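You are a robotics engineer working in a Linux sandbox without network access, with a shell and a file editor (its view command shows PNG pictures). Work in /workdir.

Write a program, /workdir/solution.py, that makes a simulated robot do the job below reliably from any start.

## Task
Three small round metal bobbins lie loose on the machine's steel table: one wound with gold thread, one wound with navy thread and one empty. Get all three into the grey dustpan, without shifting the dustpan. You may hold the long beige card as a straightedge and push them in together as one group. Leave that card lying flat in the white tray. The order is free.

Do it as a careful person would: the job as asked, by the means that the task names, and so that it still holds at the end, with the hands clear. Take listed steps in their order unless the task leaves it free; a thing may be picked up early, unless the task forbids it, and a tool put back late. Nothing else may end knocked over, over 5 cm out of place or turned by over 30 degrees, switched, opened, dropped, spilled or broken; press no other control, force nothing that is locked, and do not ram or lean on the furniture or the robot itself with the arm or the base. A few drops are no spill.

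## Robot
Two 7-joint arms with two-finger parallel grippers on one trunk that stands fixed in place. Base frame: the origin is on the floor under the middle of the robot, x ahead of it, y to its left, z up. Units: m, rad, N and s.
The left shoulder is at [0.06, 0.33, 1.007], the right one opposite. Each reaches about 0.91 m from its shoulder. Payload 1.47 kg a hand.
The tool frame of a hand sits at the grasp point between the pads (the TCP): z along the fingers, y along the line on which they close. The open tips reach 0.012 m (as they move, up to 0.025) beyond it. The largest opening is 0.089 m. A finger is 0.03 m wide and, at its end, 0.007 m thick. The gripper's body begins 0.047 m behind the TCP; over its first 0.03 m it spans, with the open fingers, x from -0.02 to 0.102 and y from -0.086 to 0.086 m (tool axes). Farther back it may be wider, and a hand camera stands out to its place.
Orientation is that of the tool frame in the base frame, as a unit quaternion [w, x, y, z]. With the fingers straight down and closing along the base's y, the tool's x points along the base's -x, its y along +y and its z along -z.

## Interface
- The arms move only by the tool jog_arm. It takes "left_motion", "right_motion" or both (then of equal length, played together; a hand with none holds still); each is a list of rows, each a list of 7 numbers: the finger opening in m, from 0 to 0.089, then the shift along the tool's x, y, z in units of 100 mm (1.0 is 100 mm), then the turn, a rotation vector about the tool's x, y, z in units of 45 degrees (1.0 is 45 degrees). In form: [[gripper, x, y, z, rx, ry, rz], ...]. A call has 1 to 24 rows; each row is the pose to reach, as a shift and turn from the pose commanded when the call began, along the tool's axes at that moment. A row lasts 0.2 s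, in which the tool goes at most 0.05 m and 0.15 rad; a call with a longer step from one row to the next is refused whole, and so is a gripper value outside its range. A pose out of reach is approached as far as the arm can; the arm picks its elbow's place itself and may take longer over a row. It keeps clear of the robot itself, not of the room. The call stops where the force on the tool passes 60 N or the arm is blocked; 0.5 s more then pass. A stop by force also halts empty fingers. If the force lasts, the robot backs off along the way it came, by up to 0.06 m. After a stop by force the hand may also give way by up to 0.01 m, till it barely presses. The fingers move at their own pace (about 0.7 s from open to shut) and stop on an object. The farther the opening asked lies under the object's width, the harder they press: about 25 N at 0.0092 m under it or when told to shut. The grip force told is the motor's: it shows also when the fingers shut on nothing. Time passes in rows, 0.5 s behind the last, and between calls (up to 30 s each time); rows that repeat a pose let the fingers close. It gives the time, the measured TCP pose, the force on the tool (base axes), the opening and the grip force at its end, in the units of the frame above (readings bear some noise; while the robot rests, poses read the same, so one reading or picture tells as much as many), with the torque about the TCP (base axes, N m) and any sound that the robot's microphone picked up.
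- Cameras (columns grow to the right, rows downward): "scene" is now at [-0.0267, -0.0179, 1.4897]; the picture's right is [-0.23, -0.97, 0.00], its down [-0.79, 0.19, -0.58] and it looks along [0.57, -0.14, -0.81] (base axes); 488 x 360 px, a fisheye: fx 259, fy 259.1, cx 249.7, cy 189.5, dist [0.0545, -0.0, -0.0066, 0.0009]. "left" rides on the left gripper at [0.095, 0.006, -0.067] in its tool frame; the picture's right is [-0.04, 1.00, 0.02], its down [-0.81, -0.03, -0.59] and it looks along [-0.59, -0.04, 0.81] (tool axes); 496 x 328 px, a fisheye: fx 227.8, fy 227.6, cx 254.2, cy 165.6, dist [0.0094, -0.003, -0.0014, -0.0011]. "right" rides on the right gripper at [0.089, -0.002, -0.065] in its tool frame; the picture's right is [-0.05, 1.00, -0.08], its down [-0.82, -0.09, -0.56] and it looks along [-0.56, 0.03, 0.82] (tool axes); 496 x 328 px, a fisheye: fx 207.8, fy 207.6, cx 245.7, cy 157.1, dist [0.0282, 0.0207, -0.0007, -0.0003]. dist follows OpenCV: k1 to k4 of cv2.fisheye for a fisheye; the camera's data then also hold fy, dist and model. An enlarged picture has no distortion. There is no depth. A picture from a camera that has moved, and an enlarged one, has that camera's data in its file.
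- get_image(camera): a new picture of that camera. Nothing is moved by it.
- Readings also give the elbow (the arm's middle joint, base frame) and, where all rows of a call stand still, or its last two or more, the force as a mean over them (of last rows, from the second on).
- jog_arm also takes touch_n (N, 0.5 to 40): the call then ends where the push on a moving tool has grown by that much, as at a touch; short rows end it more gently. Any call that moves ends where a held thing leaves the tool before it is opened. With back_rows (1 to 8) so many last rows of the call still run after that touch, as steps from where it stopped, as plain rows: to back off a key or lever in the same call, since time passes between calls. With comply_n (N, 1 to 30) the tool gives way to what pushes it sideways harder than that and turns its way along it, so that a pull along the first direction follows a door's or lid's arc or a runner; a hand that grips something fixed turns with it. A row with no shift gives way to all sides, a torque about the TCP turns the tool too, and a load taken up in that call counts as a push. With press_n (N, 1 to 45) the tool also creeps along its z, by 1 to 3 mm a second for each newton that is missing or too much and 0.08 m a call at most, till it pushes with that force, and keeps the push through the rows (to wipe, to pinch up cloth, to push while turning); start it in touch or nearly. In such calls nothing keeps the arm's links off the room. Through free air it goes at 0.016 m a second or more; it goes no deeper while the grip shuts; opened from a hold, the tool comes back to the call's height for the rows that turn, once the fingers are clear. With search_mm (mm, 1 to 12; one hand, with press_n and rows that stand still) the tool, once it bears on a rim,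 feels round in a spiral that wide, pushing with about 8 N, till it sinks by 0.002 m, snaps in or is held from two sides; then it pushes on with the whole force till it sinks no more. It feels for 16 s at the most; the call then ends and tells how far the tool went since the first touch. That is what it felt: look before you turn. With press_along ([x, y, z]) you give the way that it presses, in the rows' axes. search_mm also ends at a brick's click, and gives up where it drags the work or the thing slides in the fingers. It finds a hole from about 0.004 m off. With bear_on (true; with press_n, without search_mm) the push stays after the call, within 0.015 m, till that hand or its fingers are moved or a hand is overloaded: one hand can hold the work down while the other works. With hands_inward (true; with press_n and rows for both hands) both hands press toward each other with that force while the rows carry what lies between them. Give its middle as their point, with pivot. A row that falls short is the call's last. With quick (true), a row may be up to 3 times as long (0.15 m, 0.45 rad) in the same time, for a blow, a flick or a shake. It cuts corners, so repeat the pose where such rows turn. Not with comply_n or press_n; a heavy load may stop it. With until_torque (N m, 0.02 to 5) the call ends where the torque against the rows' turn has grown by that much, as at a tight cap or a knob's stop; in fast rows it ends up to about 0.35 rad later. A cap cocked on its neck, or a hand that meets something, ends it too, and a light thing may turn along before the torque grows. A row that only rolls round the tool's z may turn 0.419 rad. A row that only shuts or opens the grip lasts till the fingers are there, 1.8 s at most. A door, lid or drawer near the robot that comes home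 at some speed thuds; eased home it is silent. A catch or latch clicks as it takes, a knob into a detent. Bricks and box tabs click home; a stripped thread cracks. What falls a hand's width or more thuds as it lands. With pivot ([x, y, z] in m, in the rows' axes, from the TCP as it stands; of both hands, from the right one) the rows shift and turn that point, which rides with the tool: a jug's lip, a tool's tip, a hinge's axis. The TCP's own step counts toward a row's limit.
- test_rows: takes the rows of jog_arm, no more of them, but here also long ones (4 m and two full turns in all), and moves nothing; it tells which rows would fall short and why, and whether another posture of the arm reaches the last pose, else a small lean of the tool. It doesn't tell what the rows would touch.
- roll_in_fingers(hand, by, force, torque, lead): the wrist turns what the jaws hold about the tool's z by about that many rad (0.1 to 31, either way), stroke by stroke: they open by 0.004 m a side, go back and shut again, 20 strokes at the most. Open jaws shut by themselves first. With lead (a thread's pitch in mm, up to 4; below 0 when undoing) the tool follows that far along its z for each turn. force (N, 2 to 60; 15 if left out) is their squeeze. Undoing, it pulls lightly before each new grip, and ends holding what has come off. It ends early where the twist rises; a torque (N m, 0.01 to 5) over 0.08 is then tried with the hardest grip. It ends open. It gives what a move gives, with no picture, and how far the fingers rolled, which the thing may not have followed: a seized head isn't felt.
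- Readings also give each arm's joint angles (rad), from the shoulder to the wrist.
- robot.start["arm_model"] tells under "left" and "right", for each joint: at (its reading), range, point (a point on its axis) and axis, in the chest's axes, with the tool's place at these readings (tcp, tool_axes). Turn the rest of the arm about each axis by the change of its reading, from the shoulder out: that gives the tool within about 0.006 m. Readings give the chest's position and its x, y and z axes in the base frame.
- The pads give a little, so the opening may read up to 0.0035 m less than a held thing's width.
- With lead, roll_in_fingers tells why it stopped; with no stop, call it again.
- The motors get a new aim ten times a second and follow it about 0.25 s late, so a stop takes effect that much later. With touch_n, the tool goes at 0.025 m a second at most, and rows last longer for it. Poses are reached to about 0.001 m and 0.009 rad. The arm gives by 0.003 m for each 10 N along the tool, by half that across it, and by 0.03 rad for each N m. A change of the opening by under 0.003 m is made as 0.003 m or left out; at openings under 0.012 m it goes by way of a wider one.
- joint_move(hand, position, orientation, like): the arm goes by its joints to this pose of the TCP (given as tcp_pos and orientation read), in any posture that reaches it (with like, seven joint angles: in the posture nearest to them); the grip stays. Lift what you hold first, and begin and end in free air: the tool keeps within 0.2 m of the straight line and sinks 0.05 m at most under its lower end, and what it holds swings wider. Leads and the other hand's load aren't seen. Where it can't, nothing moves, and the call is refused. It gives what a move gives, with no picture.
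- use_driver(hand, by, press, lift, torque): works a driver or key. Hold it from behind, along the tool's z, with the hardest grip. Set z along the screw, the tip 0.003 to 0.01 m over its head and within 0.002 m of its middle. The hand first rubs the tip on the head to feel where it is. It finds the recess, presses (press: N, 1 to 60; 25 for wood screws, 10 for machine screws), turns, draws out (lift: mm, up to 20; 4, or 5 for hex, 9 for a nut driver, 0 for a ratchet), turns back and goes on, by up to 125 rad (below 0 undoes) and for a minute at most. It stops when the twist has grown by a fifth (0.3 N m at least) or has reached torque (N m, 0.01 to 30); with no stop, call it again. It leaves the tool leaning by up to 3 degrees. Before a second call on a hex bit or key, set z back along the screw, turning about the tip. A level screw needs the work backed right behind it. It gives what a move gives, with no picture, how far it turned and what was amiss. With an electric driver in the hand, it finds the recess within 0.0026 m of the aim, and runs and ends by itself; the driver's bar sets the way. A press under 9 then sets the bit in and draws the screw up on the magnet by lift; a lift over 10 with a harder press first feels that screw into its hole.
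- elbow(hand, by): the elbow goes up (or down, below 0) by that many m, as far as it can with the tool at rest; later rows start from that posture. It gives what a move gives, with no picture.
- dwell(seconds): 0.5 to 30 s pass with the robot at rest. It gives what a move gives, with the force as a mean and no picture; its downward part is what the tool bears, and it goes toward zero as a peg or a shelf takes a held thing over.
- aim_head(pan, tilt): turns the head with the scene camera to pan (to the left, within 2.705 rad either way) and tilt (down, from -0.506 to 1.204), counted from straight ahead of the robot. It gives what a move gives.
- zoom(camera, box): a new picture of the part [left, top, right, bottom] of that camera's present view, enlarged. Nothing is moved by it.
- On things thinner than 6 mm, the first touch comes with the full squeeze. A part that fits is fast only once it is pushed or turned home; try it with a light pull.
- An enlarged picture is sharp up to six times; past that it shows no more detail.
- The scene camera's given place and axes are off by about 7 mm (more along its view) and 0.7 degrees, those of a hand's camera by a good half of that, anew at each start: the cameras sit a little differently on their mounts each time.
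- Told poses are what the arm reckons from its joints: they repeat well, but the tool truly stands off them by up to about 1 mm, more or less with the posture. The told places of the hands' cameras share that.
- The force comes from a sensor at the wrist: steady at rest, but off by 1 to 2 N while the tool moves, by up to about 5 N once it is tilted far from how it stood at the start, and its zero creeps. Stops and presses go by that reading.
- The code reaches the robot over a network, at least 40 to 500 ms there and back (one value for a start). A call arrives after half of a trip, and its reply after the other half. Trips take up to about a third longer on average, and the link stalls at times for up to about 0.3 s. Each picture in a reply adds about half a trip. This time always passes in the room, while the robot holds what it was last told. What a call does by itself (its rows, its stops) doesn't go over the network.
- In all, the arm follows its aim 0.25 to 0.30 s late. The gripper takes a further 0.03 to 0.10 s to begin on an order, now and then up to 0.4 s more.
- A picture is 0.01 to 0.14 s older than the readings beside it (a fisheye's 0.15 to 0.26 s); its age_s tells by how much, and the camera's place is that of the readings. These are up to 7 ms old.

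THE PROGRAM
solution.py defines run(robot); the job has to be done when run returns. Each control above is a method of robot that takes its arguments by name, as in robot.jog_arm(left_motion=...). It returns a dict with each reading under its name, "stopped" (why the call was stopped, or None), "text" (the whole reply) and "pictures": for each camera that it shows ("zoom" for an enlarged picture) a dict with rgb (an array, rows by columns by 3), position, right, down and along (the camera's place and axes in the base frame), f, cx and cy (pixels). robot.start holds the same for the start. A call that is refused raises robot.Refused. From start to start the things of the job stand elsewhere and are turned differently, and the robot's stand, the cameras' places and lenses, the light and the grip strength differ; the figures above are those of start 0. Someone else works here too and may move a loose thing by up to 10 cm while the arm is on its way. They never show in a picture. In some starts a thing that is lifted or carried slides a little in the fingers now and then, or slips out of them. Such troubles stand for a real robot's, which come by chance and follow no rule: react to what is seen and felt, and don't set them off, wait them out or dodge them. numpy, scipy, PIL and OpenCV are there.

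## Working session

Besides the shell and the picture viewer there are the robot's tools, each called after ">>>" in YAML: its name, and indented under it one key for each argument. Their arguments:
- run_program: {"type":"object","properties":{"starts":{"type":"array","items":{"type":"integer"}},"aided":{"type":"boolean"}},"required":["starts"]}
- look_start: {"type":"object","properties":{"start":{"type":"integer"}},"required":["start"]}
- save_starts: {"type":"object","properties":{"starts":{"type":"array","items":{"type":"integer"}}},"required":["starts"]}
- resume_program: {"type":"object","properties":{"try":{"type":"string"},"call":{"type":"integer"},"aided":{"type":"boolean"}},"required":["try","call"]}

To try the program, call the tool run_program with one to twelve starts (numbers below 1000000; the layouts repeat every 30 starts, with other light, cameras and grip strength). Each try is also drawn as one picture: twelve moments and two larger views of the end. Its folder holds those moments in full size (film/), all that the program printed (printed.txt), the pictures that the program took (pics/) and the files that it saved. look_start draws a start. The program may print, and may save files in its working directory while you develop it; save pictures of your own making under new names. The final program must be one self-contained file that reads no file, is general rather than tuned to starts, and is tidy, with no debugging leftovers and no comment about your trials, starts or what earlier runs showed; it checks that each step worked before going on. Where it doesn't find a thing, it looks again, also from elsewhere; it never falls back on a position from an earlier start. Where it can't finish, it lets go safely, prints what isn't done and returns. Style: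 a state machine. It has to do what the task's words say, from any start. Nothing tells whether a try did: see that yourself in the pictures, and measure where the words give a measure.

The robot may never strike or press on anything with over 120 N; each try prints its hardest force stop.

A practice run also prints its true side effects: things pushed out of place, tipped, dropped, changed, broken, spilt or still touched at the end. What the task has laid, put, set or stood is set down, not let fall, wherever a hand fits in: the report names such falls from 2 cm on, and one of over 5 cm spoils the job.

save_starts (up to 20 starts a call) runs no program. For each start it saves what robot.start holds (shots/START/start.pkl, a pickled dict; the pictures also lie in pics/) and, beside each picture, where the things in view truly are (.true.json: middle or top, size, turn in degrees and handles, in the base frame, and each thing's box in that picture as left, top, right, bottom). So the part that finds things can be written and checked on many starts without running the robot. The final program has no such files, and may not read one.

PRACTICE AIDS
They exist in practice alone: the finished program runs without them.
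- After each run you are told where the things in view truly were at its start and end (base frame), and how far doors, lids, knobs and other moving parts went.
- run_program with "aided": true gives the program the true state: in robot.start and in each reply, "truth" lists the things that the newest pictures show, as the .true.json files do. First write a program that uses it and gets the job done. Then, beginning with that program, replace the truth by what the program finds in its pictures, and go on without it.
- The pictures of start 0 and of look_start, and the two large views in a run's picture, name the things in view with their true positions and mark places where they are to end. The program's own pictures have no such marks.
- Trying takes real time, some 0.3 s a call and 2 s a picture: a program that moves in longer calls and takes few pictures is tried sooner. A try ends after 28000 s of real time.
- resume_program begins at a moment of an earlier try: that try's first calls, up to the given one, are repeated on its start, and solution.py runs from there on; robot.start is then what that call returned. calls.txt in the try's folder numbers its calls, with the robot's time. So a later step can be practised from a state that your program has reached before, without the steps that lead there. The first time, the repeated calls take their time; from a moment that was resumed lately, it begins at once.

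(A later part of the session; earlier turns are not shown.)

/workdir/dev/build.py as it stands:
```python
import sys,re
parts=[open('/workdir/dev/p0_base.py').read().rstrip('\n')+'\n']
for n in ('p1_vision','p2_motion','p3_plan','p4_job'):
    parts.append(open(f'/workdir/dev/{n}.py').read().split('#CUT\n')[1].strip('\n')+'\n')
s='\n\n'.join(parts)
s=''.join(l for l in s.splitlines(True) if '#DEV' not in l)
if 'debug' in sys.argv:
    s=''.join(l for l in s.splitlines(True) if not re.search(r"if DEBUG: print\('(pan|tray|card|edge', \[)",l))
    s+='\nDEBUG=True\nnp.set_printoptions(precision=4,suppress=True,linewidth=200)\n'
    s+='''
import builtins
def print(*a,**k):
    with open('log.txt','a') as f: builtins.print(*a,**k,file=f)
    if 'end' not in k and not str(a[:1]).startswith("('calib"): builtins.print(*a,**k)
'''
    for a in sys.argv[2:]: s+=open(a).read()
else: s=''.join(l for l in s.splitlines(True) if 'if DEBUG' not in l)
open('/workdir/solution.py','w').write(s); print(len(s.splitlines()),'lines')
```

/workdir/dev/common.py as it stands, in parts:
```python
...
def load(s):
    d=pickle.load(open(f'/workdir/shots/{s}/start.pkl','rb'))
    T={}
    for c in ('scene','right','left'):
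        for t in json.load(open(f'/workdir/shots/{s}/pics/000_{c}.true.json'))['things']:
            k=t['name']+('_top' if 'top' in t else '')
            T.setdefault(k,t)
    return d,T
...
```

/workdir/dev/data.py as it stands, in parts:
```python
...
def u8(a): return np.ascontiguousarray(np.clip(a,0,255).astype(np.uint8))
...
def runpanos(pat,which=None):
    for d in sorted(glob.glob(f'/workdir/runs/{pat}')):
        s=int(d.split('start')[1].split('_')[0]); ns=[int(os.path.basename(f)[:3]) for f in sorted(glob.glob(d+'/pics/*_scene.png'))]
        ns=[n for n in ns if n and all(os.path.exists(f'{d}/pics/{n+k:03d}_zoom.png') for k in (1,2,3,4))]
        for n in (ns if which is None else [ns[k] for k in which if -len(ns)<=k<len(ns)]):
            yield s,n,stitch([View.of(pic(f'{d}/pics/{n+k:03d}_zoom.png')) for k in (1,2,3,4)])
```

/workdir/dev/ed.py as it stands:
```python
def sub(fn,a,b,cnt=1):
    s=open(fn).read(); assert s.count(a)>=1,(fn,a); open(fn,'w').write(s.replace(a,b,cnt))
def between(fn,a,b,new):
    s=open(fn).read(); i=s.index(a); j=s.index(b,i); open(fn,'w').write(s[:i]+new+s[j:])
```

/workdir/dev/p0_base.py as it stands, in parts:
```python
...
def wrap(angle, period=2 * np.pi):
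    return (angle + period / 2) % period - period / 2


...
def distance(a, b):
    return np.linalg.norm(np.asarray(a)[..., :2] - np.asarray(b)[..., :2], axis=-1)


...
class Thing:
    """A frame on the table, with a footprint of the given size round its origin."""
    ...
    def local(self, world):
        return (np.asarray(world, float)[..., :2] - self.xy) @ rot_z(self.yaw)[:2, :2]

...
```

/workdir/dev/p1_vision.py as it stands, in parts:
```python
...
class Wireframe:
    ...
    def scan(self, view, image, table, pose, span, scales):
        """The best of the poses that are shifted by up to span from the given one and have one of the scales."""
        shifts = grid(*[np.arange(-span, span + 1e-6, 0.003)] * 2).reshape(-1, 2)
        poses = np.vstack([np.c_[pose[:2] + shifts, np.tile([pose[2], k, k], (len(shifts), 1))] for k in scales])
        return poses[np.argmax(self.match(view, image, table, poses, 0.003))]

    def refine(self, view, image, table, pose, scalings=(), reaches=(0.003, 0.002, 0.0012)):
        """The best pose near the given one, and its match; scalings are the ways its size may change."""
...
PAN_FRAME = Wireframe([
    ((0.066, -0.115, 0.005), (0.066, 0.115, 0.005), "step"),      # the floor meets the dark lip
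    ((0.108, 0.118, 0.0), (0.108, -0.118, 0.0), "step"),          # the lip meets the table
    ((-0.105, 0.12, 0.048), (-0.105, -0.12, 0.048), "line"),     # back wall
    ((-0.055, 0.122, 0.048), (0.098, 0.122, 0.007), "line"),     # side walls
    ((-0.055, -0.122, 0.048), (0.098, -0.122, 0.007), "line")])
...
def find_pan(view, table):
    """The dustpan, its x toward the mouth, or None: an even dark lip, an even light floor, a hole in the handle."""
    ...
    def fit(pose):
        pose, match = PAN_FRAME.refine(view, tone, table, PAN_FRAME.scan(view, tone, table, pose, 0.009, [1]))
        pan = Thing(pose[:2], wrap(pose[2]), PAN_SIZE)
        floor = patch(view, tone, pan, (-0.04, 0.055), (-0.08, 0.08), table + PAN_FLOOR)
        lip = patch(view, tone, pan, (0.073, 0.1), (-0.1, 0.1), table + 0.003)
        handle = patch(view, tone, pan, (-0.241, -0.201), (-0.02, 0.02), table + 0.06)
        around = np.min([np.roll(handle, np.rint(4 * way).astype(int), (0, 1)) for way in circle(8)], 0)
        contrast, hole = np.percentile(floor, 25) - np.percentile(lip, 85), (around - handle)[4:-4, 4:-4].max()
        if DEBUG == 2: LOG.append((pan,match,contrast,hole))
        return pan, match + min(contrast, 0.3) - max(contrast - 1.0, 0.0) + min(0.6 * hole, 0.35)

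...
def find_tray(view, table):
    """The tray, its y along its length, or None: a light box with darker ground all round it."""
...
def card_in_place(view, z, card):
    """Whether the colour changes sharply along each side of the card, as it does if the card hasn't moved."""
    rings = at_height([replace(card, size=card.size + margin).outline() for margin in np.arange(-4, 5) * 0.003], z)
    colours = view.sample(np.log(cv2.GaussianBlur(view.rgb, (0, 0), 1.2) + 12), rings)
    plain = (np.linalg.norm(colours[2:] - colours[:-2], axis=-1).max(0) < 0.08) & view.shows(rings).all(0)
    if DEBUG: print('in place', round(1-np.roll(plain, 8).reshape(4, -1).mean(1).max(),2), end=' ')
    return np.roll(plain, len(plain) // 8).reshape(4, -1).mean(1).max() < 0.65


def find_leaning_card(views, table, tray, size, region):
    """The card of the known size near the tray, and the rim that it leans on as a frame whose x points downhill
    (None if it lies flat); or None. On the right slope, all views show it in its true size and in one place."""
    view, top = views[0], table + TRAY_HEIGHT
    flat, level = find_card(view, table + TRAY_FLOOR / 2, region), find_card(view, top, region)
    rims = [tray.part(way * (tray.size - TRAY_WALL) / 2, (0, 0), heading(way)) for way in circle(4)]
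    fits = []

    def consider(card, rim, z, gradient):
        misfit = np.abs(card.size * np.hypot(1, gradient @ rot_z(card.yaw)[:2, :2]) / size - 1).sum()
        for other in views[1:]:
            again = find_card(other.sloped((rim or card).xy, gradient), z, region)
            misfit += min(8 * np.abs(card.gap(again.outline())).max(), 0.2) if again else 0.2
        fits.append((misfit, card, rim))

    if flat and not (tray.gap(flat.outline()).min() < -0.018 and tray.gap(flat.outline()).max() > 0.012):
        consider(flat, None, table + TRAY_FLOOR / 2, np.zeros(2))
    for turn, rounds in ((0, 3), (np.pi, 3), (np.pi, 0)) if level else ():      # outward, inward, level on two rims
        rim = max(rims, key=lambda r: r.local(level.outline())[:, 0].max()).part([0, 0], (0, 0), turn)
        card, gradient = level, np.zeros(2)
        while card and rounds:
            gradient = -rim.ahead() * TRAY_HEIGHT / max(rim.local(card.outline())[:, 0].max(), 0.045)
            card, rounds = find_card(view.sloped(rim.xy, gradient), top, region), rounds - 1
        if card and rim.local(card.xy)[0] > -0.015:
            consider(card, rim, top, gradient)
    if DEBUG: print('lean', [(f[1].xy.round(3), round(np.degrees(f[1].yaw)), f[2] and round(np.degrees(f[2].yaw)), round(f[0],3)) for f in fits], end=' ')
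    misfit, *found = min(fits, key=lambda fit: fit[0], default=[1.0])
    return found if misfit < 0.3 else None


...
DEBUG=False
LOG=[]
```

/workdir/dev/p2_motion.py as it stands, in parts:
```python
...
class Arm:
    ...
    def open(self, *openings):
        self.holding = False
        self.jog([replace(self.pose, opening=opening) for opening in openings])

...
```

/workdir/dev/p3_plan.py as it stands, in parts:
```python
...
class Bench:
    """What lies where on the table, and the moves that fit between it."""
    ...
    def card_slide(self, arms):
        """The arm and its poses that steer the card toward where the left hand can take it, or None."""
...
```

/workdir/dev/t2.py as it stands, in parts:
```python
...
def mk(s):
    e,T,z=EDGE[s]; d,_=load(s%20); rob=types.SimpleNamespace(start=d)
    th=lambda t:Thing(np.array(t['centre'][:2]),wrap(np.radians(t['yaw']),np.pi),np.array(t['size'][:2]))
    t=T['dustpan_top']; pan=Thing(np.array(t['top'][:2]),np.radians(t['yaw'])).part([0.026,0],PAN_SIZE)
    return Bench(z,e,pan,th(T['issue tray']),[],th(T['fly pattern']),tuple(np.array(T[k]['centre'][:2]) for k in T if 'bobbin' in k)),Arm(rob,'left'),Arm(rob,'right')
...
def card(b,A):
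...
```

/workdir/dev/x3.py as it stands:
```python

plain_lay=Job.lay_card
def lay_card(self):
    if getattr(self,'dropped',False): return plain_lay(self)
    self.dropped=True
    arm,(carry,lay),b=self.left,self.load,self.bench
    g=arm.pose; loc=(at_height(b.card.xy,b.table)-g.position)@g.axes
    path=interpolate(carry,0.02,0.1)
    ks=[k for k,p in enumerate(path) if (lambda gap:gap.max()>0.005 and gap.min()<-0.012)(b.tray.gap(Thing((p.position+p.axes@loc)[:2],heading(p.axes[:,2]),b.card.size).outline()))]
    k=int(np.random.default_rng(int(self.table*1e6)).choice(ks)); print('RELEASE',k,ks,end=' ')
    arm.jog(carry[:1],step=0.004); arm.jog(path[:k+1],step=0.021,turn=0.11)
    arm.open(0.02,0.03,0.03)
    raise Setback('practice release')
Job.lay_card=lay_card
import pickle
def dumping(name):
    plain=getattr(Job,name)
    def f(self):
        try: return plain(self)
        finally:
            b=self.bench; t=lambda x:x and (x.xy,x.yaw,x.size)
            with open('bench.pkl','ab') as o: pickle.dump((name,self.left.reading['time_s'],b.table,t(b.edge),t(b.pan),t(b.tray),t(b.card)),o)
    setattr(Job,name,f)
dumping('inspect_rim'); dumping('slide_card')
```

```bash
cd /workdir/dev && export OMP_NUM_THREADS=1 && python3 - <<'E'
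from ed import *
between('p1_vision.py',"    if DEBUG: print('in place'",'def find_leaning_card(','''    sides, ends = np.roll(plain, len(plain) // 8).reshape(2, 2, -1).mean(-1).T
    if DEBUG: print('in place', round(1-max(sides.max(), ends.min()),2), end=' ')
    return max(sides.max(), ends.min()) < 0.6


''')
sub('p1_vision.py','along each side of the card, as it does if the card hasn\'t moved','along the card\'s sides and an end, as it does if the card hasn\'t moved')
E
python3 t25.py; cat > t26.py <<'E'
from t2 import *
f=open('/workdir/runs/029_start146/bench.pkl','rb'); rs=[]
try:
    while 1: rs.append(pickle.load(f))
except EOFError: pass
x=rs[-1]; b,L,R=mk(30); A={'right':R,'left':L}
b=Bench(x[2],Thing(*x[3]),Thing(*x[4]),Thing(*x[5]),[],Thing(*x[6]))
for k in range(3):
    t0=time.time(); j=b.card_slide(A); print(round(time.time()-t0,1),j and (j[0].hand,[(b.card.local(p.position).round(3),round(p.opening,3)) for p in j[1]]))
    d=j[1][-1].position-j[1][1].position; b.card=replace(b.card,xy=b.card.xy+d[:2])
    if len(j[1])>6: break
E
python3 t26.py; cat t15.py
```

```text
98 [0.69 0.   0.06 0.06 0.   0.38] [0.94 0.   0.31 0.25 0.06 0.5 ] [1.   0.31 1.   1.   0.38 0.56] [1.    0.    0.49  0.245 0.01  1.   ]
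15.7 ('right', [(array([-0.  , -0.03]), np.float64(0.076)), (array([-0.  , -0.03]), np.float64(0.076)), (array([-0.  , -0.03]), np.float64(0.076)), (array([ 0.063, -0.03 ]), np.float64(0.076)), (array([ 0.06, -0.03]), np.float64(0.076)), (array([ 0.06, -0.03]), np.float64(0.085)), (array([ 0.06, -0.03]), np.float64(0.085))])
from t2 import *
def one(s):
    b,L,R=mk(s); A={'left':L,'right':R}; b.bobbins=(); card(b,A); c0=b.card
    ap,carry,lay=b.card_stowage(L,c0); g=ap[-1]; loc=(at_height(c0.xy,b.table)-g.position)@g.axes
    o=f'{s} '; rng=np.random.default_rng(s)
    for p in interpolate(carry,0.02,0.1)[5::2]:
        xy=(p.position+p.axes@loc)[:2]+rng.normal(0,0.008,2); c=Thing(xy,heading(p.axes[:,2])+rng.normal(0,0.08),c0.size); gap=b.tray.gap(c.outline())
        if gap.max()<-TRAY_WALL: o+='. '; continue
        b.card=c
        if gap.min()>0: o+='T ' if b.card_slide(A) else 'T-FAIL '; continue
        rims=[b.tray.part(w*(b.tray.size-TRAY_WALL)/2,(0,0),heading(w)) for w in circle(4)]
        rim=max(rims,key=lambda r:r.local(c.outline())[:,0].max())
        if rim.local(c.xy)[0]<0: rim.yaw+=np.pi
        push=b.card_push(L,c,rim); room,way,ln=b.card_landing(c,rim)
        if not b.leans_in(rim):
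            b.card=Thing(c.xy+way*(ln-0.013),c.yaw,c.size)
            o+=('O' if push else 'O-NOPUSH')+('' if room>0 else f'({room*1000:.0f})')+(' ' if b.card_slide(A) else '-NOSLIDE ')
        elif push and room>-0.002: o+='P '
        elif b.card_lineup(L,c,rim): o+='L '
        else: o+=f"{'p' if push else 'FAIL'}({room*1000:.0f},{rim.local(c.xy)[0]*1000:.0f},{np.degrees(wrap(c.yaw-b.tray.yaw,np.pi)):.0f}) "
    return o
from multiprocessing import Pool
for o in Pool(2).imap(one,[int(a) for a in sys.argv[1:]] or list(EDGE)): print(o,flush=True)
```

```bash
cd /workdir/dev && export OMP_NUM_THREADS=1 && python3 - <<'E'
from ed import *
sub('p1_vision.py','ends.min()) < 0.6','ends.min()) < 0.5')
E
python3 build.py debug x3.py
```

```text
1649 lines
```

>>> run_program:
  starts: [14,146,158,150,151,152,153,154,155,156,157,159]

```text
start 14: the program ran to its end; ended at 331 s after 147 calls; force stops 0; side effects: none; picture: runs/037_start14/film.png
truly, at the start (base frame, m): full gold bobbin middle [0.678, -0.068, 0.929], turned -42.0 degrees; dustpan top [0.592, -0.236, 0.929], turned 83.0 degrees; empty bobbin middle [0.601, 0.076, 0.929], turned -90.0 degrees; full navy bobbin middle [0.535, 0.191, 0.929], turned -53.0 degrees; fly pattern middle [0.548, 0.006, 0.925], turned -98.0 degrees; issue tray top [0.506, 0.346, 0.927], turned 2.0 degrees; issue tray middle [0.506, 0.346, 0.944], turned 2.0 degrees; dustpan middle [0.587, -0.274, 0.956], turned 83.0 degrees
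truly, at the end (base frame, m): full gold bobbin middle [0.645, -0.249, 0.933], turned -43.0 degrees; dustpan top [0.592, -0.236, 0.929], turned 83.0 degrees; empty bobbin middle [0.535, -0.24, 0.933], turned -90.0 degrees; full navy bobbin middle [0.592, -0.247, 0.933], turned -53.0 degrees; fly pattern middle [0.492, 0.33, 0.929], turned -144.0 degrees; issue tray top [0.506, 0.346, 0.927], turned 2.0 degrees; issue tray middle [0.506, 0.346, 0.944], turned 2.0 degrees
truly, parts that move: second pocket setter folder slides from 0 (shut) to 100 (open) mm: -0 at the start, -0 to -0 on the way, -0 at the end; second pocket setter start button slides from 0 (shut) to 5 (open) mm: -0 at the start, -0 to -0 on the way, -0 at the end
LAY_CARD: practice release
Done: the three bobbins are in the dustpan and the card lies flat in the tray.

start 146: the program ran to its end; ended at 531 s after 266 calls; force stops 0; side effects: none; picture: runs/037_start146/film.png
truly, at the start (base frame, m): full gold bobbin middle [0.63, 0.133, 0.931], turned 156.0 degrees; dustpan top [0.612, -0.288, 0.93], turned 91.0 degrees; empty bobbin middle [0.523, -0.035, 0.931], turned 136.0 degrees; full navy bobbin middle [0.667, 0.093, 0.931], turned -15.0 degrees; fly pattern middle [0.554, 0.092, 0.927], turned -179.0 degrees; issue tray top [0.533, 0.345, 0.929], turned 13.0 degrees; dustpan middle [0.613, -0.326, 0.957], turned 91.0 degrees; issue tray middle [0.533, 0.345, 0.945], turned 13.0 degrees
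truly, at the end (base frame, m): full gold bobbin middle [0.618, -0.305, 0.934], turned 155.0 degrees; dustpan top [0.614, -0.288, 0.93], turned 91.0 degrees; full navy bobbin middle [0.564, -0.307, 0.934], turned -14.0 degrees; fly pattern middle [0.57, 0.355, 0.93], turned -166.0 degrees; issue tray top [0.533, 0.345, 0.929], turned 13.0 degrees; issue tray middle [0.533, 0.345, 0.945], turned 13.0 degrees
truly, parts that move: second pocket setter folder slides from 0 (shut) to 100 (open) mm: -0 at the start, -0 to -0 on the way, -0 at the end; second pocket setter start button slides from 0 (shut) to 5 (open) mm: -0 at the start, -0 to -0 on the way, -0 at the end; second pocket setter emergency stop slides from 0 (shut) to 13 (open) mm: 0 at the start, 0 to 0 on the way, 0 at the end
LAY_CARD: practice release
Done: the three bobbins are in the dustpan and the card lies flat in the tray.

start 158: the program ran to its end; ended at 280 s after 147 calls; force stops 0; side effects: none; picture: runs/037_start158/film.png
truly, at the start (base frame, m): full gold bobbin middle [0.506, 0.041, 0.93], turned -21.0 degrees; dustpan top [0.583, -0.372, 0.93], turned 82.0 degrees; empty bobbin middle [0.632, -0.132, 0.93], turned 120.0 degrees; full navy bobbin middle [0.498, -0.119, 0.93], turned -7.0 degrees; fly pattern middle [0.553, -0.058, 0.926], turned -5.0 degrees; issue tray top [0.608, 0.228, 0.928], turned 86.0 degrees; issue tray middle [0.608, 0.228, 0.944], turned 86.0 degrees; dustpan middle [0.578, -0.41, 0.956], turned 82.0 degrees
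truly, at the end (base frame, m): full gold bobbin middle [0.575, -0.377, 0.934], turned -21.0 degrees; dustpan top [0.583, -0.372, 0.93], turned 82.0 degrees; empty bobbin middle [0.633, -0.384, 0.934], turned 120.0 degrees; full navy bobbin middle [0.522, -0.371, 0.934], turned -7.0 degrees; fly pattern middle [0.593, 0.179, 0.93], turned 86.0 degrees; issue tray top [0.608, 0.228, 0.928], turned 86.0 degrees
truly, parts that move: second pocket setter folder slides from 0 (shut) to 100 (open) mm: -0 at the start, -0 to -0 on the way, -0 at the end; second pocket setter start button slides from 0 (shut) to 5 (open) mm: -0 at the start, -0 to -0 on the way, -0 at the end; second pocket setter emergency stop slides from 0 (shut) to 13 (open) mm: 0 at the start, 0 to 0 on the way, 0 at the end
LAY_CARD: practice release
Done: the three bobbins are in the dustpan and the card lies flat in the tray.

start 150: the program ran to its end; ended at 302 s after 167 calls; force stops 0; side effects: none; picture: runs/037_start150/film.png
truly, at the start (base frame, m): full gold bobbin middle [0.704, -0.082, 0.927], turned 27.0 degrees; dustpan top [0.571, -0.294, 0.927], turned 88.0 degrees; empty bobbin middle [0.546, -0.088, 0.927], turned 70.0 degrees; full navy bobbin middle [0.612, -0.101, 0.927], turned 129.0 degrees; fly pattern middle [0.483, 0.026, 0.923], turned 2.0 degrees; issue tray top [0.492, 0.264, 0.925], turned -14.0 degrees; dustpan middle [0.57, -0.331, 0.954], turned 88.0 degrees; issue tray middle [0.492, 0.264, 0.942], turned -14.0 degrees
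truly, at the end (base frame, m): full gold bobbin middle [0.568, -0.294, 0.931], turned -14.0 degrees; dustpan top [0.572, -0.294, 0.927], turned 88.0 degrees; empty bobbin middle [0.512, -0.295, 0.931], turned 70.0 degrees; full navy bobbin middle [0.624, -0.3, 0.931], turned 90.0 degrees; fly pattern middle [0.476, 0.235, 0.927], turned 31.0 degrees; issue tray top [0.492, 0.264, 0.925], turned -14.0 degrees
truly, parts that move: second pocket setter folder slides from 0 (shut) to 100 (open) mm: -0 at the start, -0 to -0 on the way, -0 at the end; second pocket setter start button slides from 0 (shut) to 5 (open) mm: -0 at the start, -0 to -0 on the way, -0 at the end; second pocket setter emergency stop slides from 0 (shut) to 13 (open) mm: 0 at the start, 0 to 0 on the way, 0 at the end
LAY_CARD: practice release
Done: the three bobbins are in the dustpan and the card lies flat in the tray.

start 151: the program ran to its end; ended at 265 s after 150 calls; force stops 0; side effects: none; picture: runs/037_start151/film.png
truly, at the start (base frame, m): full gold bobbin middle [0.628, 0.013, 0.932], turned 51.0 degrees; dustpan top [0.52, -0.251, 0.931], turned 99.0 degrees; empty bobbin middle [0.499, 0.116, 0.932], turned 123.0 degrees; full navy bobbin middle [0.497, -0.006, 0.932], turned 159.0 degrees; fly pattern middle [0.442, 0.107, 0.928], turned 1.0 degrees; issue tray top [0.488, 0.38, 0.929], turned -1.0 degrees; dustpan middle [0.526, -0.289, 0.958], turned 99.0 degrees; issue tray middle [0.488, 0.38, 0.945], turned -1.0 degrees
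truly, at the end (base frame, m): full gold bobbin middle [0.467, -0.267, 0.935], turned 8.0 degrees; dustpan top [0.521, -0.251, 0.931], turned 99.0 degrees; empty bobbin middle [0.52, -0.257, 0.935], turned 82.0 degrees; full navy bobbin middle [0.574, -0.248, 0.935], turned 159.0 degrees; fly pattern middle [0.472, 0.366, 0.931], turned 26.0 degrees; issue tray top [0.488, 0.38, 0.929], turned -1.0 degrees; issue tray middle [0.488, 0.38, 0.945], turned -1.0 degrees
truly, parts that move: second pocket setter folder slides from 0 (shut) to 100 (open) mm: -0 at the start, -0 to -0 on the way, -0 at the end; second pocket setter start button slides from 0 (shut) to 5 (open) mm: -0 at the start, -0 to -0 on the way, -0 at the end
LAY_CARD: practice release
Done: the three bobbins are in the dustpan and the card lies flat in the tray.

start 152: the program ran to its end; ended at 344 s after 173 calls; force stops 0; side effects: none; picture: runs/037_start152/film.png
truly, at the start (base frame, m): full gold bobbin middle [0.466, -0.06, 0.93], turned -174.0 degrees; dustpan top [0.515, -0.25, 0.929], turned 105.0 degrees; empty bobbin middle [0.528, 0.017, 0.93], turned -148.0 degrees; full navy bobbin middle [0.521, -0.077, 0.93], turned -18.0 degrees; fly pattern middle [0.457, 0.065, 0.926], turned 2.0 degrees; issue tray top [0.499, 0.309, 0.928], turned 4.0 degrees; dustpan middle [0.525, -0.286, 0.956], turned 105.0 degrees; issue tray middle [0.499, 0.309, 0.944], turned 4.0 degrees
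truly, at the end (base frame, m): full gold bobbin middle [0.461, -0.27, 0.933], turned -174.0 degrees; dustpan top [0.515, -0.25, 0.929], turned 105.0 degrees; empty bobbin middle [0.511, -0.256, 0.933], turned 163.0 degrees; full navy bobbin middle [0.567, -0.242, 0.933], turned -19.0 degrees; fly pattern middle [0.474, 0.292, 0.929], turned 20.0 degrees; issue tray top [0.499, 0.309, 0.928], turned 4.0 degrees
truly, parts that move: second pocket setter folder slides from 0 (shut) to 100 (open) mm: -0 at the start, -0 to -0 on the way, -0 at the end
LAY_CARD: practice release
Done: the three bobbins are in the dustpan and the card lies flat in the tray.

start 153: the program ran to its end; ended at 566 s after 265 calls; force stops 0; side effects: none; picture: runs/037_start153/film.png
truly, at the start (base frame, m): full gold bobbin middle [0.618, 0.006, 0.935], turned 165.0 degrees; dustpan top [0.544, -0.338, 0.934], turned 81.0 degrees; empty bobbin middle [0.641, -0.097, 0.935], turned -90.0 degrees; full navy bobbin middle [0.536, -0.161, 0.935], turned 105.0 degrees; fly pattern middle [0.469, -0.066, 0.931], turned -1.0 degrees; issue tray top [0.587, 0.176, 0.933], turned 5.0 degrees; dustpan middle [0.538, -0.375, 0.961], turned 81.0 degrees; issue tray middle [0.587, 0.176, 0.949], turned 5.0 degrees
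truly, at the end (base frame, m): full gold bobbin middle [0.539, -0.348, 0.939], turned 165.0 degrees; dustpan top [0.544, -0.338, 0.934], turned 81.0 degrees; empty bobbin middle [0.484, -0.338, 0.939], turned -130.0 degrees; full navy bobbin middle [0.596, -0.352, 0.939], turned 26.0 degrees; fly pattern middle [0.622, 0.18, 0.934], turned 0.0 degrees; issue tray top [0.587, 0.176, 0.933], turned 5.0 degrees
truly, parts that move: second pocket setter folder slides from 0 (shut) to 100 (open) mm: -0 at the start, -0 to -0 on the way, -0 at the end; second pocket setter start button slides from 0 (shut) to 5 (open) mm: -0 at the start, -0 to -0 on the way, -0 at the end
LAY_CARD: practice release
Done: the three bobbins are in the dustpan and the card lies flat in the tray.

start 154: the program ran to its end; ended at 340 s after 177 calls; force stops 0; side effects: none; picture: runs/037_start154/film.png
truly, at the start (base frame, m): full gold bobbin middle [0.583, 0.158, 0.929], turned 69.0 degrees; dustpan top [0.465, -0.263, 0.929], turned -115.0 degrees; empty bobbin middle [0.635, 0.141, 0.929], turned -160.0 degrees; full navy bobbin middle [0.626, 0.091, 0.929], turned 77.0 degrees; fly pattern middle [0.463, 0.085, 0.925], turned 161.0 degrees; issue tray top [0.567, 0.315, 0.927], turned -6.0 degrees; dustpan middle [0.481, -0.229, 0.956], turned -115.0 degrees; issue tray middle [0.567, 0.315, 0.943], turned -6.0 degrees
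truly, at the end (base frame, m): full gold bobbin middle [0.515, -0.281, 0.933], turned 70.0 degrees; dustpan top [0.465, -0.263, 0.929], turned -115.0 degrees; empty bobbin middle [0.467, -0.258, 0.933], turned -158.0 degrees; full navy bobbin middle [0.418, -0.233, 0.933], turned 75.0 degrees; fly pattern middle [0.521, 0.306, 0.929], turned -163.0 degrees; issue tray top [0.567, 0.314, 0.927], turned -6.0 degrees; second pocket setter start button middle [0.668, -0.711, 1.129], slid to -0.0 (shut 0.0, open 0.005)
truly, parts that move: second pocket setter start button slides from 0 (shut) to 5 (open) mm: -0 at the start, -0 to -0 on the way, -0 at the end; second pocket setter folder slides from 0 (shut) to 100 (open) mm: -0 at the start, -0 to -0 on the way, -0 at the end
LAY_CARD: practice release
Done: the three bobbins are in the dustpan and the card lies flat in the tray.

start 155: the program ran to its end; ended at 318 s after 170 calls; force stops 0; side effects: none; picture: runs/037_start155/film.png
truly, at the start (base frame, m): full gold bobbin middle [0.57, -0.008, 0.924], turned -35.0 degrees; dustpan top [0.62, -0.195, 0.923], turned 98.0 degrees; empty bobbin middle [0.665, 0.047, 0.924], turned -95.0 degrees; full navy bobbin middle [0.674, 0.126, 0.924], turned -2.0 degrees; fly pattern middle [0.522, 0.195, 0.92], turned 99.0 degrees; issue tray top [0.538, 0.414, 0.921], turned 7.0 degrees; issue tray middle [0.538, 0.414, 0.937], turned 7.0 degrees; dustpan middle [0.625, -0.232, 0.95], turned 98.0 degrees
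truly, at the end (base frame, m): full gold bobbin middle [0.679, -0.198, 0.927], turned -75.0 degrees; dustpan top [0.62, -0.195, 0.923], turned 98.0 degrees; empty bobbin middle [0.569, -0.215, 0.927], turned -95.0 degrees; full navy bobbin middle [0.625, -0.207, 0.927], turned -29.0 degrees; fly pattern middle [0.517, 0.402, 0.923], turned 16.0 degrees; issue tray top [0.538, 0.414, 0.921], turned 7.0 degrees; issue tray middle [0.538, 0.414, 0.937], turned 7.0 degrees
truly, parts that move: second pocket setter folder slides from 0 (shut) to 100 (open) mm: -0 at the start, -0 to -0 on the way, -0 at the end; second pocket setter start button slides from 0 (shut) to 5 (open) mm: -0 at the start, -0 to -0 on the way, -0 at the end
LAY_CARD: stopped in row 17 (left hand): the held thing left the tool; the commanded pose is now the measured one
Done: the three bobbins are in the dustpan and the card lies flat in the tray.

start 156: the program ran to its end; ended at 422 s after 242 calls; force stops 0; side effects: none; picture: runs/037_start156/film.png
truly, at the start (base frame, m): full gold bobbin middle [0.677, -0.115, 0.92], turned -23.0 degrees; dustpan top [0.545, -0.461, 0.92], turned 112.0 degrees; empty bobbin middle [0.682, -0.176, 0.92], turned 21.0 degrees; full navy bobbin middle [0.668, -0.269, 0.92], turned 27.0 degrees; fly pattern middle [0.57, -0.038, 0.916], turned 95.0 degrees; issue tray top [0.609, 0.238, 0.918], turned -4.0 degrees; issue tray middle [0.609, 0.238, 0.934], turned -4.0 degrees; dustpan middle [0.559, -0.496, 0.946], turned 112.0 degrees
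truly, at the end (base frame, m): full gold bobbin middle [0.55, -0.47, 0.924], turned -66.0 degrees; dustpan top [0.545, -0.461, 0.92], turned 112.0 degrees; empty bobbin middle [0.499, -0.488, 0.924], turned -18.0 degrees; full navy bobbin middle [0.598, -0.446, 0.924], turned -13.0 degrees; fly pattern middle [0.646, 0.235, 0.92], turned 172.0 degrees; issue tray top [0.609, 0.238, 0.918], turned -4.0 degrees; dustpan middle [0.559, -0.496, 0.946], turned 112.0 degrees
truly, parts that move: second pocket setter folder slides from 0 (shut) to 100 (open) mm: -0 at the start, -0 to -0 on the way, -0 at the end; second pocket setter start button slides from 0 (shut) to 5 (open) mm: -0 at the start, -0 to -0 on the way, -0 at the end; second pocket setter emergency stop slides from 0 (shut) to 13 (open) mm: 0 at the start, 0 to 0 on the way, 0 at the end; second pocket setter cupboard door turns from 0 (shut) to 100 (open) degrees: 0 at the start, 0 to 0 on the way, 0 at the end
LAY_CARD: practice release
Done: the three bobbins are in the dustpan and the card lies flat in the tray.

start 157: the program ran to its end; ended at 544 s after 274 calls; force stops 0; side effects: none; picture: runs/037_start157/film.png
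truly, at the start (base frame, m): full gold bobbin middle [0.597, -0.094, 0.934], turned -48.0 degrees; dustpan top [0.561, -0.263, 0.934], turned 90.0 degrees; empty bobbin middle [0.575, 0.02, 0.934], turned -93.0 degrees; full navy bobbin middle [0.62, 0.155, 0.934], turned 40.0 degrees; fly pattern middle [0.455, 0.059, 0.93], turned 3.0 degrees; issue tray top [0.532, 0.32, 0.932], turned 2.0 degrees; dustpan middle [0.561, -0.301, 0.96], turned 90.0 degrees; issue tray middle [0.532, 0.32, 0.948], turned 2.0 degrees
truly, at the end (base frame, m): full gold bobbin middle [0.611, -0.269, 0.938], turned -88.0 degrees; dustpan top [0.562, -0.263, 0.934], turned 90.0 degrees; empty bobbin middle [0.505, -0.276, 0.938], turned -92.0 degrees; full navy bobbin middle [0.558, -0.282, 0.938], turned 43.0 degrees; fly pattern middle [0.572, 0.318, 0.933], turned 0.0 degrees; issue tray top [0.533, 0.319, 0.932], turned 3.0 degrees
truly, parts that move: second pocket setter folder slides from 0 (shut) to 100 (open) mm: -0 at the start, -0 to -0 on the way, -0 at the end; second pocket setter start button slides from 0 (shut) to 5 (open) mm: -0 at the start, -0 to -0 on the way, -0 at the end
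SURVEY: the head camera doesn't show the table's edge, the dustpan and the tray
SURVEY: the head camera doesn't show the table's edge, the dustpan and the tray
LAY_CARD: practice release
Done: the three bobbins are in the dustpan and the card lies flat in the tray.

start 159: the program ran to its end; ended at 365 s after 178 calls; force stops 0; side effects: none; picture: runs/037_start159/film.png
truly, at the start (base frame, m): full gold bobbin middle [0.59, 0.084, 0.927], turned -51.0 degrees; dustpan top [0.53, -0.25, 0.927], turned 90.0 degrees; empty bobbin middle [0.595, 0.15, 0.927], turned 157.0 degrees; full navy bobbin middle [0.584, -0.011, 0.927], turned 175.0 degrees; fly pattern middle [0.478, 0.069, 0.923], turned -28.0 degrees; issue tray top [0.508, 0.344, 0.925], turned -4.0 degrees; dustpan middle [0.53, -0.288, 0.953], turned 90.0 degrees; issue tray middle [0.508, 0.344, 0.941], turned -4.0 degrees
truly, at the end (base frame, m): full gold bobbin middle [0.47, -0.258, 0.931], turned -51.0 degrees; dustpan top [0.53, -0.25, 0.927], turned 90.0 degrees; empty bobbin middle [0.522, -0.259, 0.931], turned 154.0 degrees; full navy bobbin middle [0.583, -0.257, 0.931], turned 175.0 degrees; fly pattern middle [0.467, 0.338, 0.926], turned 18.0 degrees; issue tray top [0.508, 0.344, 0.925], turned -4.0 degrees; issue tray middle [0.508, 0.344, 0.941], turned -4.0 degrees
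truly, parts that move: second pocket setter folder slides from 0 (shut) to 100 (open) mm: -0 at the start, -0 to -0 on the way, -0 at the end; second pocket setter start button slides from 0 (shut) to 5 (open) mm: -0 at the start, -0 to -0 on the way, -0 at the end
LAY_CARD: practice release
Done: the three bobbins are in the dustpan and the card lies flat in the tray.
```

```bash
cd /workdir; head -14 runs/037_start157/log.txt | cut -c1-200; echo; head -18 runs/037_start146/log.txt | cut -c1-200; echo; grep -ho "set [0-9.]*" runs/02[89]*/log.txt runs/037*/log.txt | awk '{print int($2)}' | sort -n | uniq -c | tr '\n' ';'; ls runs/037_start157/pics | grep png | head -24 | tr '\n' ' '; cat dev/data.py; cat dev/t13.py
```

```text
SURVEY @0.0 SURVEY: the head camera doesn't show the table's edge, the dustpan and the tray

LET_GO @6.1 
SURVEY @6.1 SURVEY: the head camera doesn't show the table's edge, the dustpan and the tray

LET_GO @6.1 
SURVEY @6.1 (54, 623, -92) (45, 643, 165) (41, 597, 25) (5, 646, -518) 
GAUGE_TABLE @6.1 table 0.9289 (55, 613, -91) (46, 633, 162) (40, 588, 25) (6, 636, -511) 
PICK_BOBBIN @33.8 way 2 0.02 way 2 0.029 calib right [597.2 -93.4   1.5   1.2   0.7] [-0.2  0.1  0.  -0.2  0.2  0.1]
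agree [-16.3  -1.6] 
SURVEY @52.5 (55, 613, -91) (44, 633, 162) (40, 588, 25) (6, 636, -511) 
PICK_BOBBIN @56.3 agree [ 0.1 -0.3] tip -0.1 width 0.0251 [-0.2, -0.3, 0.2] 
PLACE_BOBBIN @77.2 set 4.6 


SURVEY @0.0 (37, 541, -23) (29, 652, 152) (26, 691, 111) (5, 704, -530) 
GAUGE_TABLE @6.2 table 0.9267 (35, 534, -23) (30, 644, 150) (25, 683, 110) (6, 695, -524) 
PICK_BOBBIN @21.9 calib right [522.9 -35.4  -0.3  -0.4  -0.1] [ 0.2  0.2 -0.3  0.1  0.  -0.3]
agree [-11.7 -12. ] 
SURVEY @36.6 (39, 534, -23) (31, 644, 150) (26, 683, 110) (6, 695, -524) 
PICK_BOBBIN @40.1 agree [ 0.4 -0.3] tip 0.1 width 0.0254 [-0.4, 0.4, -0.3] 
PLACE_BOBBIN @60.8 set 5.0 
SURVEY @68.6 way 1 0.013 (30, 633, 138) (27, 672, 97) (13, 690, -303) (5, 684, -536) 
PICK_BOBBIN @76.2 way 2 0.036 agree [-5.6 -6.8] tip -0.2 width 0.0257 [-0.1, -0.7, 0.0] 
PLACE_BOBBIN @98.2 set 13.5 
SURVEY @106.8 (61, 565, -321) (30, 627, 131) (12, 685, -310) (6, 679, -543) 
PICK_BOBBIN @115.0 agree [2.3 1.3] tip -0.1 width 0.0254 [-0.1, -0.7, -0.1] 
PLACE_BOBBIN @136.1 set 13.1 
SURVEY @144.7 (59, 568, -319) (49, 625, -316) (11, 688, -308) (6, 682, -542) 
MEASURE_CARD @152.8 calib left [553.8  92.9  -1.9   0.4  -0.8] [-0.2 -0.1  0.1 -0.1  0.   0.2]
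agree [3.1 2.2] above 0.68 at [130.5  80.6] -3.9 [0.0673 0.2114] 
SLIDE_CARD @173.9 edge [ 3.4 34.2] 

     42 4;     11 5;      2 6;      4 7;      6 8;     22 9;      1 11;      3 12;     13 13;      3 14;      1 16;000_left.png 000_right.png 000_scene.png 005_scene.png 006_zoom.png 007_zoom.png 008_zoom.png 009_zoom.png 012_scene.png 013_zoom.png 014_zoom.png 015_zoom.png 016_zoom.png 019_scene.png 020_zoom.png 021_zoom.png 022_zoom.png 023_zoom.png 033_zoom.png 037_zoom.png 041_zoom.png 045_scene.png 046_zoom.png 047_zoom.png from common import *
from p0_base import *
import glob
def sets():
    for f in sorted(glob.glob('/workdir/runs/00[67]_start*/pics.pkl')):
        s=int(f.split('start')[1].split('/')[0]); P=pickle.load(open(f,'rb')); T={}
        for p in P.values():
            for t in p['truth']: T[t['name']+('_top' if 'top' in t else '')]=t
        yield s,P,T,T['fly pattern']['foot_top_z'][0]
def pano(P): return stitch([View.of(P[k]) for k in P if k[0]=='z'])
def u8(a): return np.ascontiguousarray(np.clip(a,0,255).astype(np.uint8))
import os
def pic(f):
    p=json.load(open(f[:-4]+'.json')); p['rgb']=cv2.imread(f)[...,::-1]; return p
def runpanos(pat,which=None):
    for d in sorted(glob.glob(f'/workdir/runs/{pat}')):
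        s=int(d.split('start')[1].split('_')[0]); ns=[int(os.path.basename(f)[:3]) for f in sorted(glob.glob(d+'/pics/*_scene.png'))]
        ns=[n for n in ns if n and all(os.path.exists(f'{d}/pics/{n+k:03d}_zoom.png') for k in (1,2,3,4))]
        for n in (ns if which is None else [ns[k] for k in which if -len(ns)<=k<len(ns)]):
            yield s,n,stitch([View.of(pic(f'{d}/pics/{n+k:03d}_zoom.png')) for k in (1,2,3,4)])
from t2 import *
import collections
b,L,R=mk(36); b.bobbins=(); b.tray.xy=np.array([0.609,0.241]); b.card=Thing(np.array([0.588,0.019]),np.radians(-4),np.array([0.07,0.1925]))
print(b.gaps(b.card.outline()).min(0), b.tray)
rs=sorted(b.card_routes(),key=lambda p:p[0]); print(len(rs))
for k,r in rs[:12]: print(round(k,3),[(*b.edge.local(q.xy).round(3).tolist(),round(np.degrees(q.yaw))) for q in r[1:]],bool(b.face_grip(r[-1])),bool(b.card_steering(L,r)),bool(b.card_steering(R,r)),bool(b.card_stowage(L,r[-1])))
```

```bash
cd /workdir/dev && export OMP_NUM_THREADS=1 && cat > t27.py <<'E'
from t2 import *
import p1_vision
p1_vision.DEBUG=True
ims=[]
for s,n,v in runpanos('037_start157',[0,1,2]):
    for z in (0.92,0.929):
        r=[f(v,z) for f in (find_edge,find_pan,find_tray)]; print('\n',s,n,z,[t and t.xy for t in r])
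    ims.append(cv2.resize(u8(v.rgb),None,fx=0.62,fy=0.62))
cv2.imwrite('a.png',np.vstack(ims)[...,::-1])
E
python3 t27.py
```

```text
edge [(-79, 0.2), (-39, 0.27), (-13, 0.5), (0, 0.89), (7, -0.88), (17, 0.88), (40, -0.19), (58, 0.22)] pan 0.82 tray [0.76 1.2 ] 
 157 5 0.92 [array([0.419, 0.   ]), None, array([0.56 , 0.336])]
edge [(-79, 0.22), (-44, -0.26), (-39, 0.27), (-13, 0.49), (0, 0.89), (6, -0.88), (17, 0.88), (38, -0.2), (51, -0.19), (56, 0.2)] pan 1.01 tray [0.87 1.23] 
 157 5 0.929 [array([0.413, 0.   ]), array([ 0.578, -0.24 ]), array([0.544, 0.33 ])]
edge [(-98, 0.23), (-63, -0.21), (-58, 0.21), (-31, 0.5), (-17, 0.86), (-10, -0.86), (0, 0.87), (23, -0.2), (39, 0.21)] pan 0.81 tray [0.89 1.2 ] 
 157 12 0.92 [array([0.42, 0.  ]), None, array([0.555, 0.337])]
edge [(-97, 0.22), (-68, 0.19), (-58, 0.24), (-31, 0.48), (-18, 0.85), (-11, -0.85), (0, 0.86), (22, -0.2), (39, 0.2)] pan 1.01 tray [0.88 1.18] 
 157 12 0.929 [array([0.414, 0.   ]), array([ 0.583, -0.236]), array([0.546, 0.332])]
edge [(-56, 0.27), (-30, 0.41), (-17, 0.78), (-10, -0.82), (0, 0.86), (22, -0.19), (40, 0.21)] pan 0.98 tray [0.88 1.16] 
 157 19 0.92 [array([0.418, 0.   ]), array([ 0.592, -0.238]), array([0.551, 0.335])]
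edge [(-65, 0.23), (-60, -0.26), (-55, 0.27), (-29, 0.41), (-16, 0.77), (-10, -0.81), (0, 0.86), (22, -0.2), (40, 0.19)] pan 1.03 tray [0.88 1.15] 
 157 19 0.929 [array([0.411, 0.   ]), array([ 0.577, -0.24 ]), array([0.542, 0.329])]
```

View /workdir/dev/a.png

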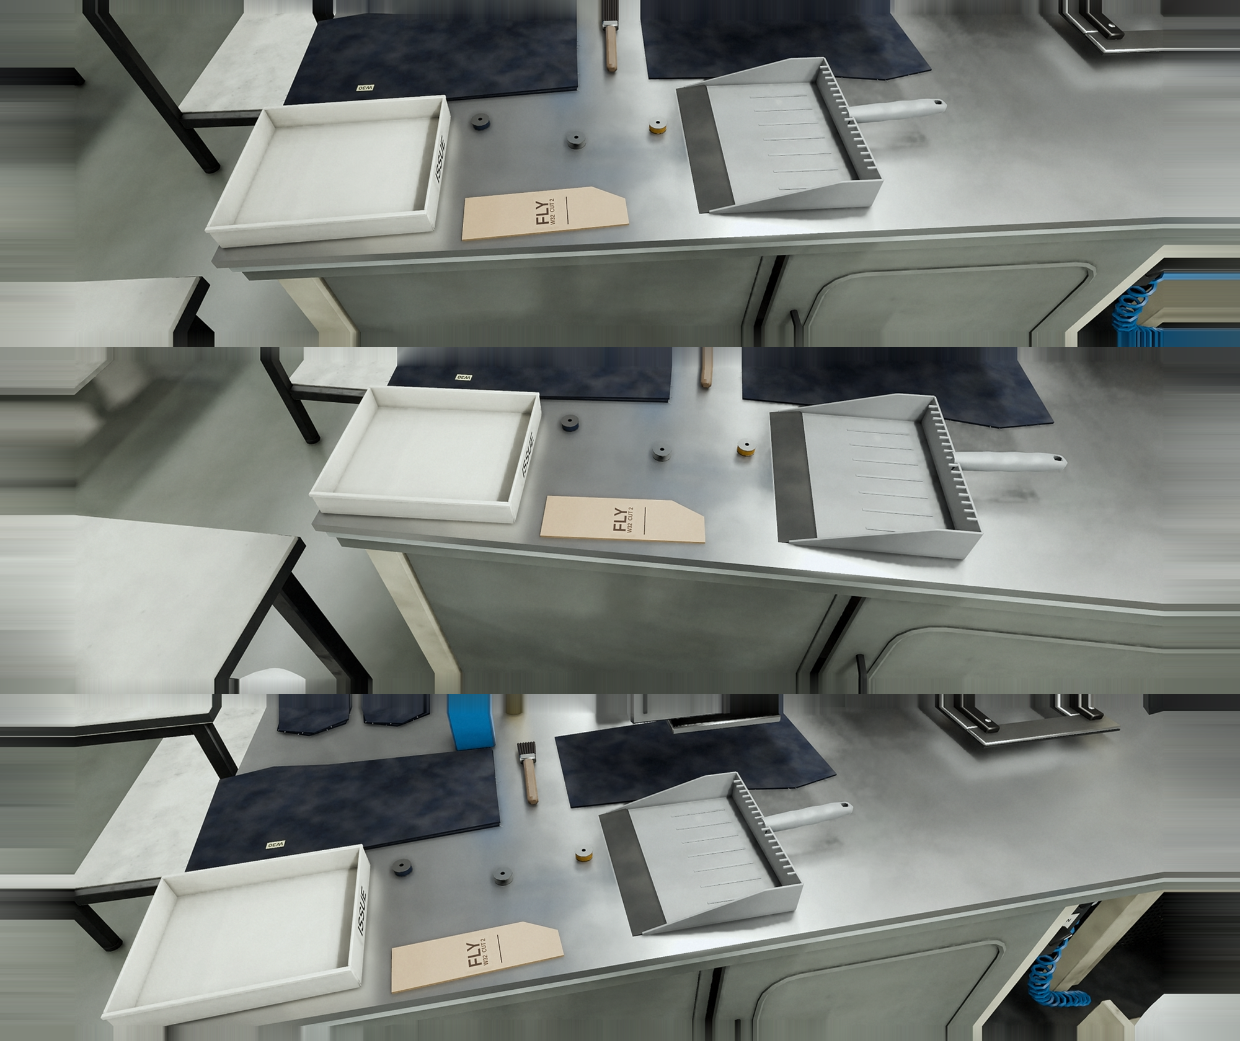

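```bash
cd /workdir/dev && export OMP_NUM_THREADS=1 && cat > t28.py <<'E'
from t2 import *
import p1_vision,re
from multiprocessing import Pool
ds={}
for d in sorted(glob.glob('/workdir/runs/0*_start*')):
    if os.path.exists(d+'/pics/009_zoom.png') and os.path.exists(d+'/pics/005_scene.png') and int(os.path.basename(d)[:3])>=9: ds[int(d.split('start')[1])]=os.path.basename(d)
def one(r):
    p1_vision.DEBUG=2; out=[]
    import io,contextlib
    for s,n,v in runpanos(r,[0]):
        p1_vision.LOG.clear(); f=io.StringIO()
        with contextlib.redirect_stdout(f): find_pan(v,0.92); find_tray(v,0.92)
        out=(s,list(p1_vision.LOG),f.getvalue())
    return out
R=[r for r in Pool(2).map(one,list(ds.values())) if r]; pickle.dump(R,open('pan.pkl','wb')); print(len(R))
E
time python3 t28.py; cat > t29.py <<'E'
from t2 import *
R=pickle.load(open('pan.pkl','rb'))
sc=lambda l:l[1]+min(l[2],0.3)-max(l[2]-1.0,0)+min(0.6*l[3],0.35)
T=[];F=[]
for s,L,txt in R:
    L=sorted(L,key=lambda l:-sc(l)); t=L[0]; fs=[l for l in L if distance(l[0].xy,t[0].xy)>0.03 or abs(wrap(l[0].yaw-t[0].yaw))>0.3]
    T.append((sc(t),*t[1:],s)); F+=[(sc(f),*f[1:],s) for f in fs]
T=np.array(sorted(T)); F=np.array(sorted(F)); print(T[:10]); print(np.percentile(T,[0,10,50,90,100],axis=0)); print(F[-10:])
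print(sorted(float(txt.split(']')[0].split()[-1]) for _,_,txt in R)[:10])
E
python3 t29.py
```

```text
76
[[  0.823   0.401   0.691   0.204 157.   ]
 [  0.87    0.567   0.532   0.005  66.   ]
 [  0.98    0.33    0.774   1.441 153.   ]
 [  1.036   0.386   0.792   1.48   63.   ]
 [  1.041   0.391   0.67    1.352  62.   ]
 [  1.051   0.401   0.616   1.492  76.   ]
 [  1.111   0.461   0.733   1.388 146.   ]
 [  1.113   0.463   0.617   1.344 155.   ]
 [  1.113   0.463   0.723   1.226  27.   ]
 [  1.131   0.481   0.757   1.308 105.   ]]
[[  0.823   0.33    0.44    0.005  14.   ]
 [  1.113   0.472   0.618   1.259  23.5  ]
 [  1.214   0.566   0.693   1.428  99.   ]
 [  1.328   0.678   0.777   1.595 151.5  ]
 [  1.377   0.727   0.844   1.795 159.   ]]
[[  0.789   0.497   0.502  -0.013 153.   ]
 [  0.805   0.505   0.484  -0.001  65.   ]
 [  0.808   0.484   0.719   0.041  45.   ]
 [  0.832   0.38    0.624   0.253  66.   ]
 [  0.832   0.402   0.302   0.217  21.   ]
 [  0.865   0.45    0.638   0.192  20.   ]
 [  0.888   0.327   0.211   0.584 159.   ]
 [  0.965   0.47    0.522   0.325 125.   ]
 [  1.009   0.359   0.503   1.482 138.   ]
 [  1.021   0.371   0.409   1.642  18.   ]]
[0.93, 0.98, 1.05, 1.09, 1.1, 1.11, 1.13, 1.15, 1.15, 1.15]
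real	1m31.800s
user	2m39.514s
sys	0m12.313s
```

```bash
cd /workdir/dev && export OMP_NUM_THREADS=1 && cp pan.pkl pan0.pkl && cp p1_vision.py /tmp/p1_before.py && python3 - <<'E'
from ed import *
sub('p1_vision.py','''        pose, match = PAN_FRAME.refine(view, tone, table, PAN_FRAME.scan(view, tone, table, pose, 0.009, [1]))
''','''        pose = PAN_FRAME.scan(view, tone, table, pose, 0.012, [0.96, 0.98, 1, 1.02, 1.04])
        pose, match = PAN_FRAME.refine(view, tone, table, pose, [(6, 6)])
''')
sub('p1_vision.py','(-0.241, -0.201), (-0.02, 0.02)','np.array([-0.241, -0.201]) * pose[3], (-0.02, 0.02)')
sub('p1_vision.py','LOG.append((pan,match,contrast,hole))','LOG.append((pan,match,contrast,hole,pose[3]))')
E
time python3 t28.py; python3 t29.py; python3 - <<'E'
import pickle
E=pickle.load(open('/workdir/dev/edges.pkl','rb'))
print(sorted(tuple(v[1]['dustpan']['size']) for v in E.values() if 'dustpan' in v[1]))
E
```

```text
76
[[  1.146   0.496   0.618   1.464   1.046  76.   ]
 [  1.208   0.558   0.67    1.411   1.007  83.   ]
 [  1.232   0.582   0.736   1.648   1.001  92.   ]
 [  1.234   0.584   0.649   1.573   0.99   16.   ]
 [  1.235   0.585   0.633   1.436   0.997  98.   ]
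 [  1.246   0.596   0.724   1.556   0.981 128.   ]
 [  1.25    0.6     0.655   1.403   1.     61.   ]
 [  1.253   0.603   0.648   1.253   0.984 136.   ]
 [  1.256   0.606   0.66    1.405   1.033  62.   ]
 [  1.261   0.611   0.436   1.288   1.014  94.   ]]
[[  1.146   0.496   0.436   1.051   0.967  14.   ]
 [  1.255   0.605   0.617   1.253   0.98   23.5  ]
 [  1.318   0.668   0.693   1.444   1.005  99.   ]
 [  1.366   0.716   0.775   1.612   1.033 151.5  ]
 [  1.404   0.754   0.845   1.762   1.063 159.   ]]
[[  0.843   0.394   0.637   0.248   1.018 140.   ]
 [  0.855   0.516   0.759   0.066   0.978 100.   ]
 [  0.856   0.517   0.759   0.066   0.978 100.   ]
 [  0.873   0.356   0.203   0.523   0.986 159.   ]
 [  0.89    0.458   0.527   0.221   1.055 110.   ]
 [  0.892   0.47    0.654   0.204   1.027  20.   ]
 [  0.902   0.386   0.5     0.359   1.067  66.   ]
 [  0.904   0.532   0.638   0.119   1.032  18.   ]
 [  1.165   0.515   0.634   1.469   1.036 138.   ]
 [  1.173   0.523   0.64    1.651   1.034  18.   ]]
[0.93, 0.98, 1.05, 1.09, 1.1, 1.11, 1.13, 1.15, 1.15, 1.15]
[(0.343, 0.245, 0.064), (0.343, 0.245, 0.064), (0.343, 0.245, 0.064), (0.343, 0.245, 0.064), (0.343, 0.245, 0.064), (0.343, 0.245, 0.064), (0.343, 0.245, 0.064), (0.343, 0.245, 0.064), (0.343, 0.245, 0.064), (0.343, 0.245, 0.064), (0.343, 0.245, 0.064), (0.343, 0.245, 0.064), (0.343, 0.245, 0.064), (0.343, 0.245, 0.064), (0.343, 0.245, 0.064), (0.343, 0.245, 0.064), (0.343, 0.245, 0.064), (0.343, 0.245, 0.064), (0.343, 0.245, 0.064), (0.343, 0.245, 0.064), (0.343, 0.245, 0.064), (0.343, 0.245, 0.064), (0.343, 0.245, 0.064), (0.343, 0.245, 0.064)]
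real	1m40.831s
user	2m53.315s
sys	0m14.474s
```

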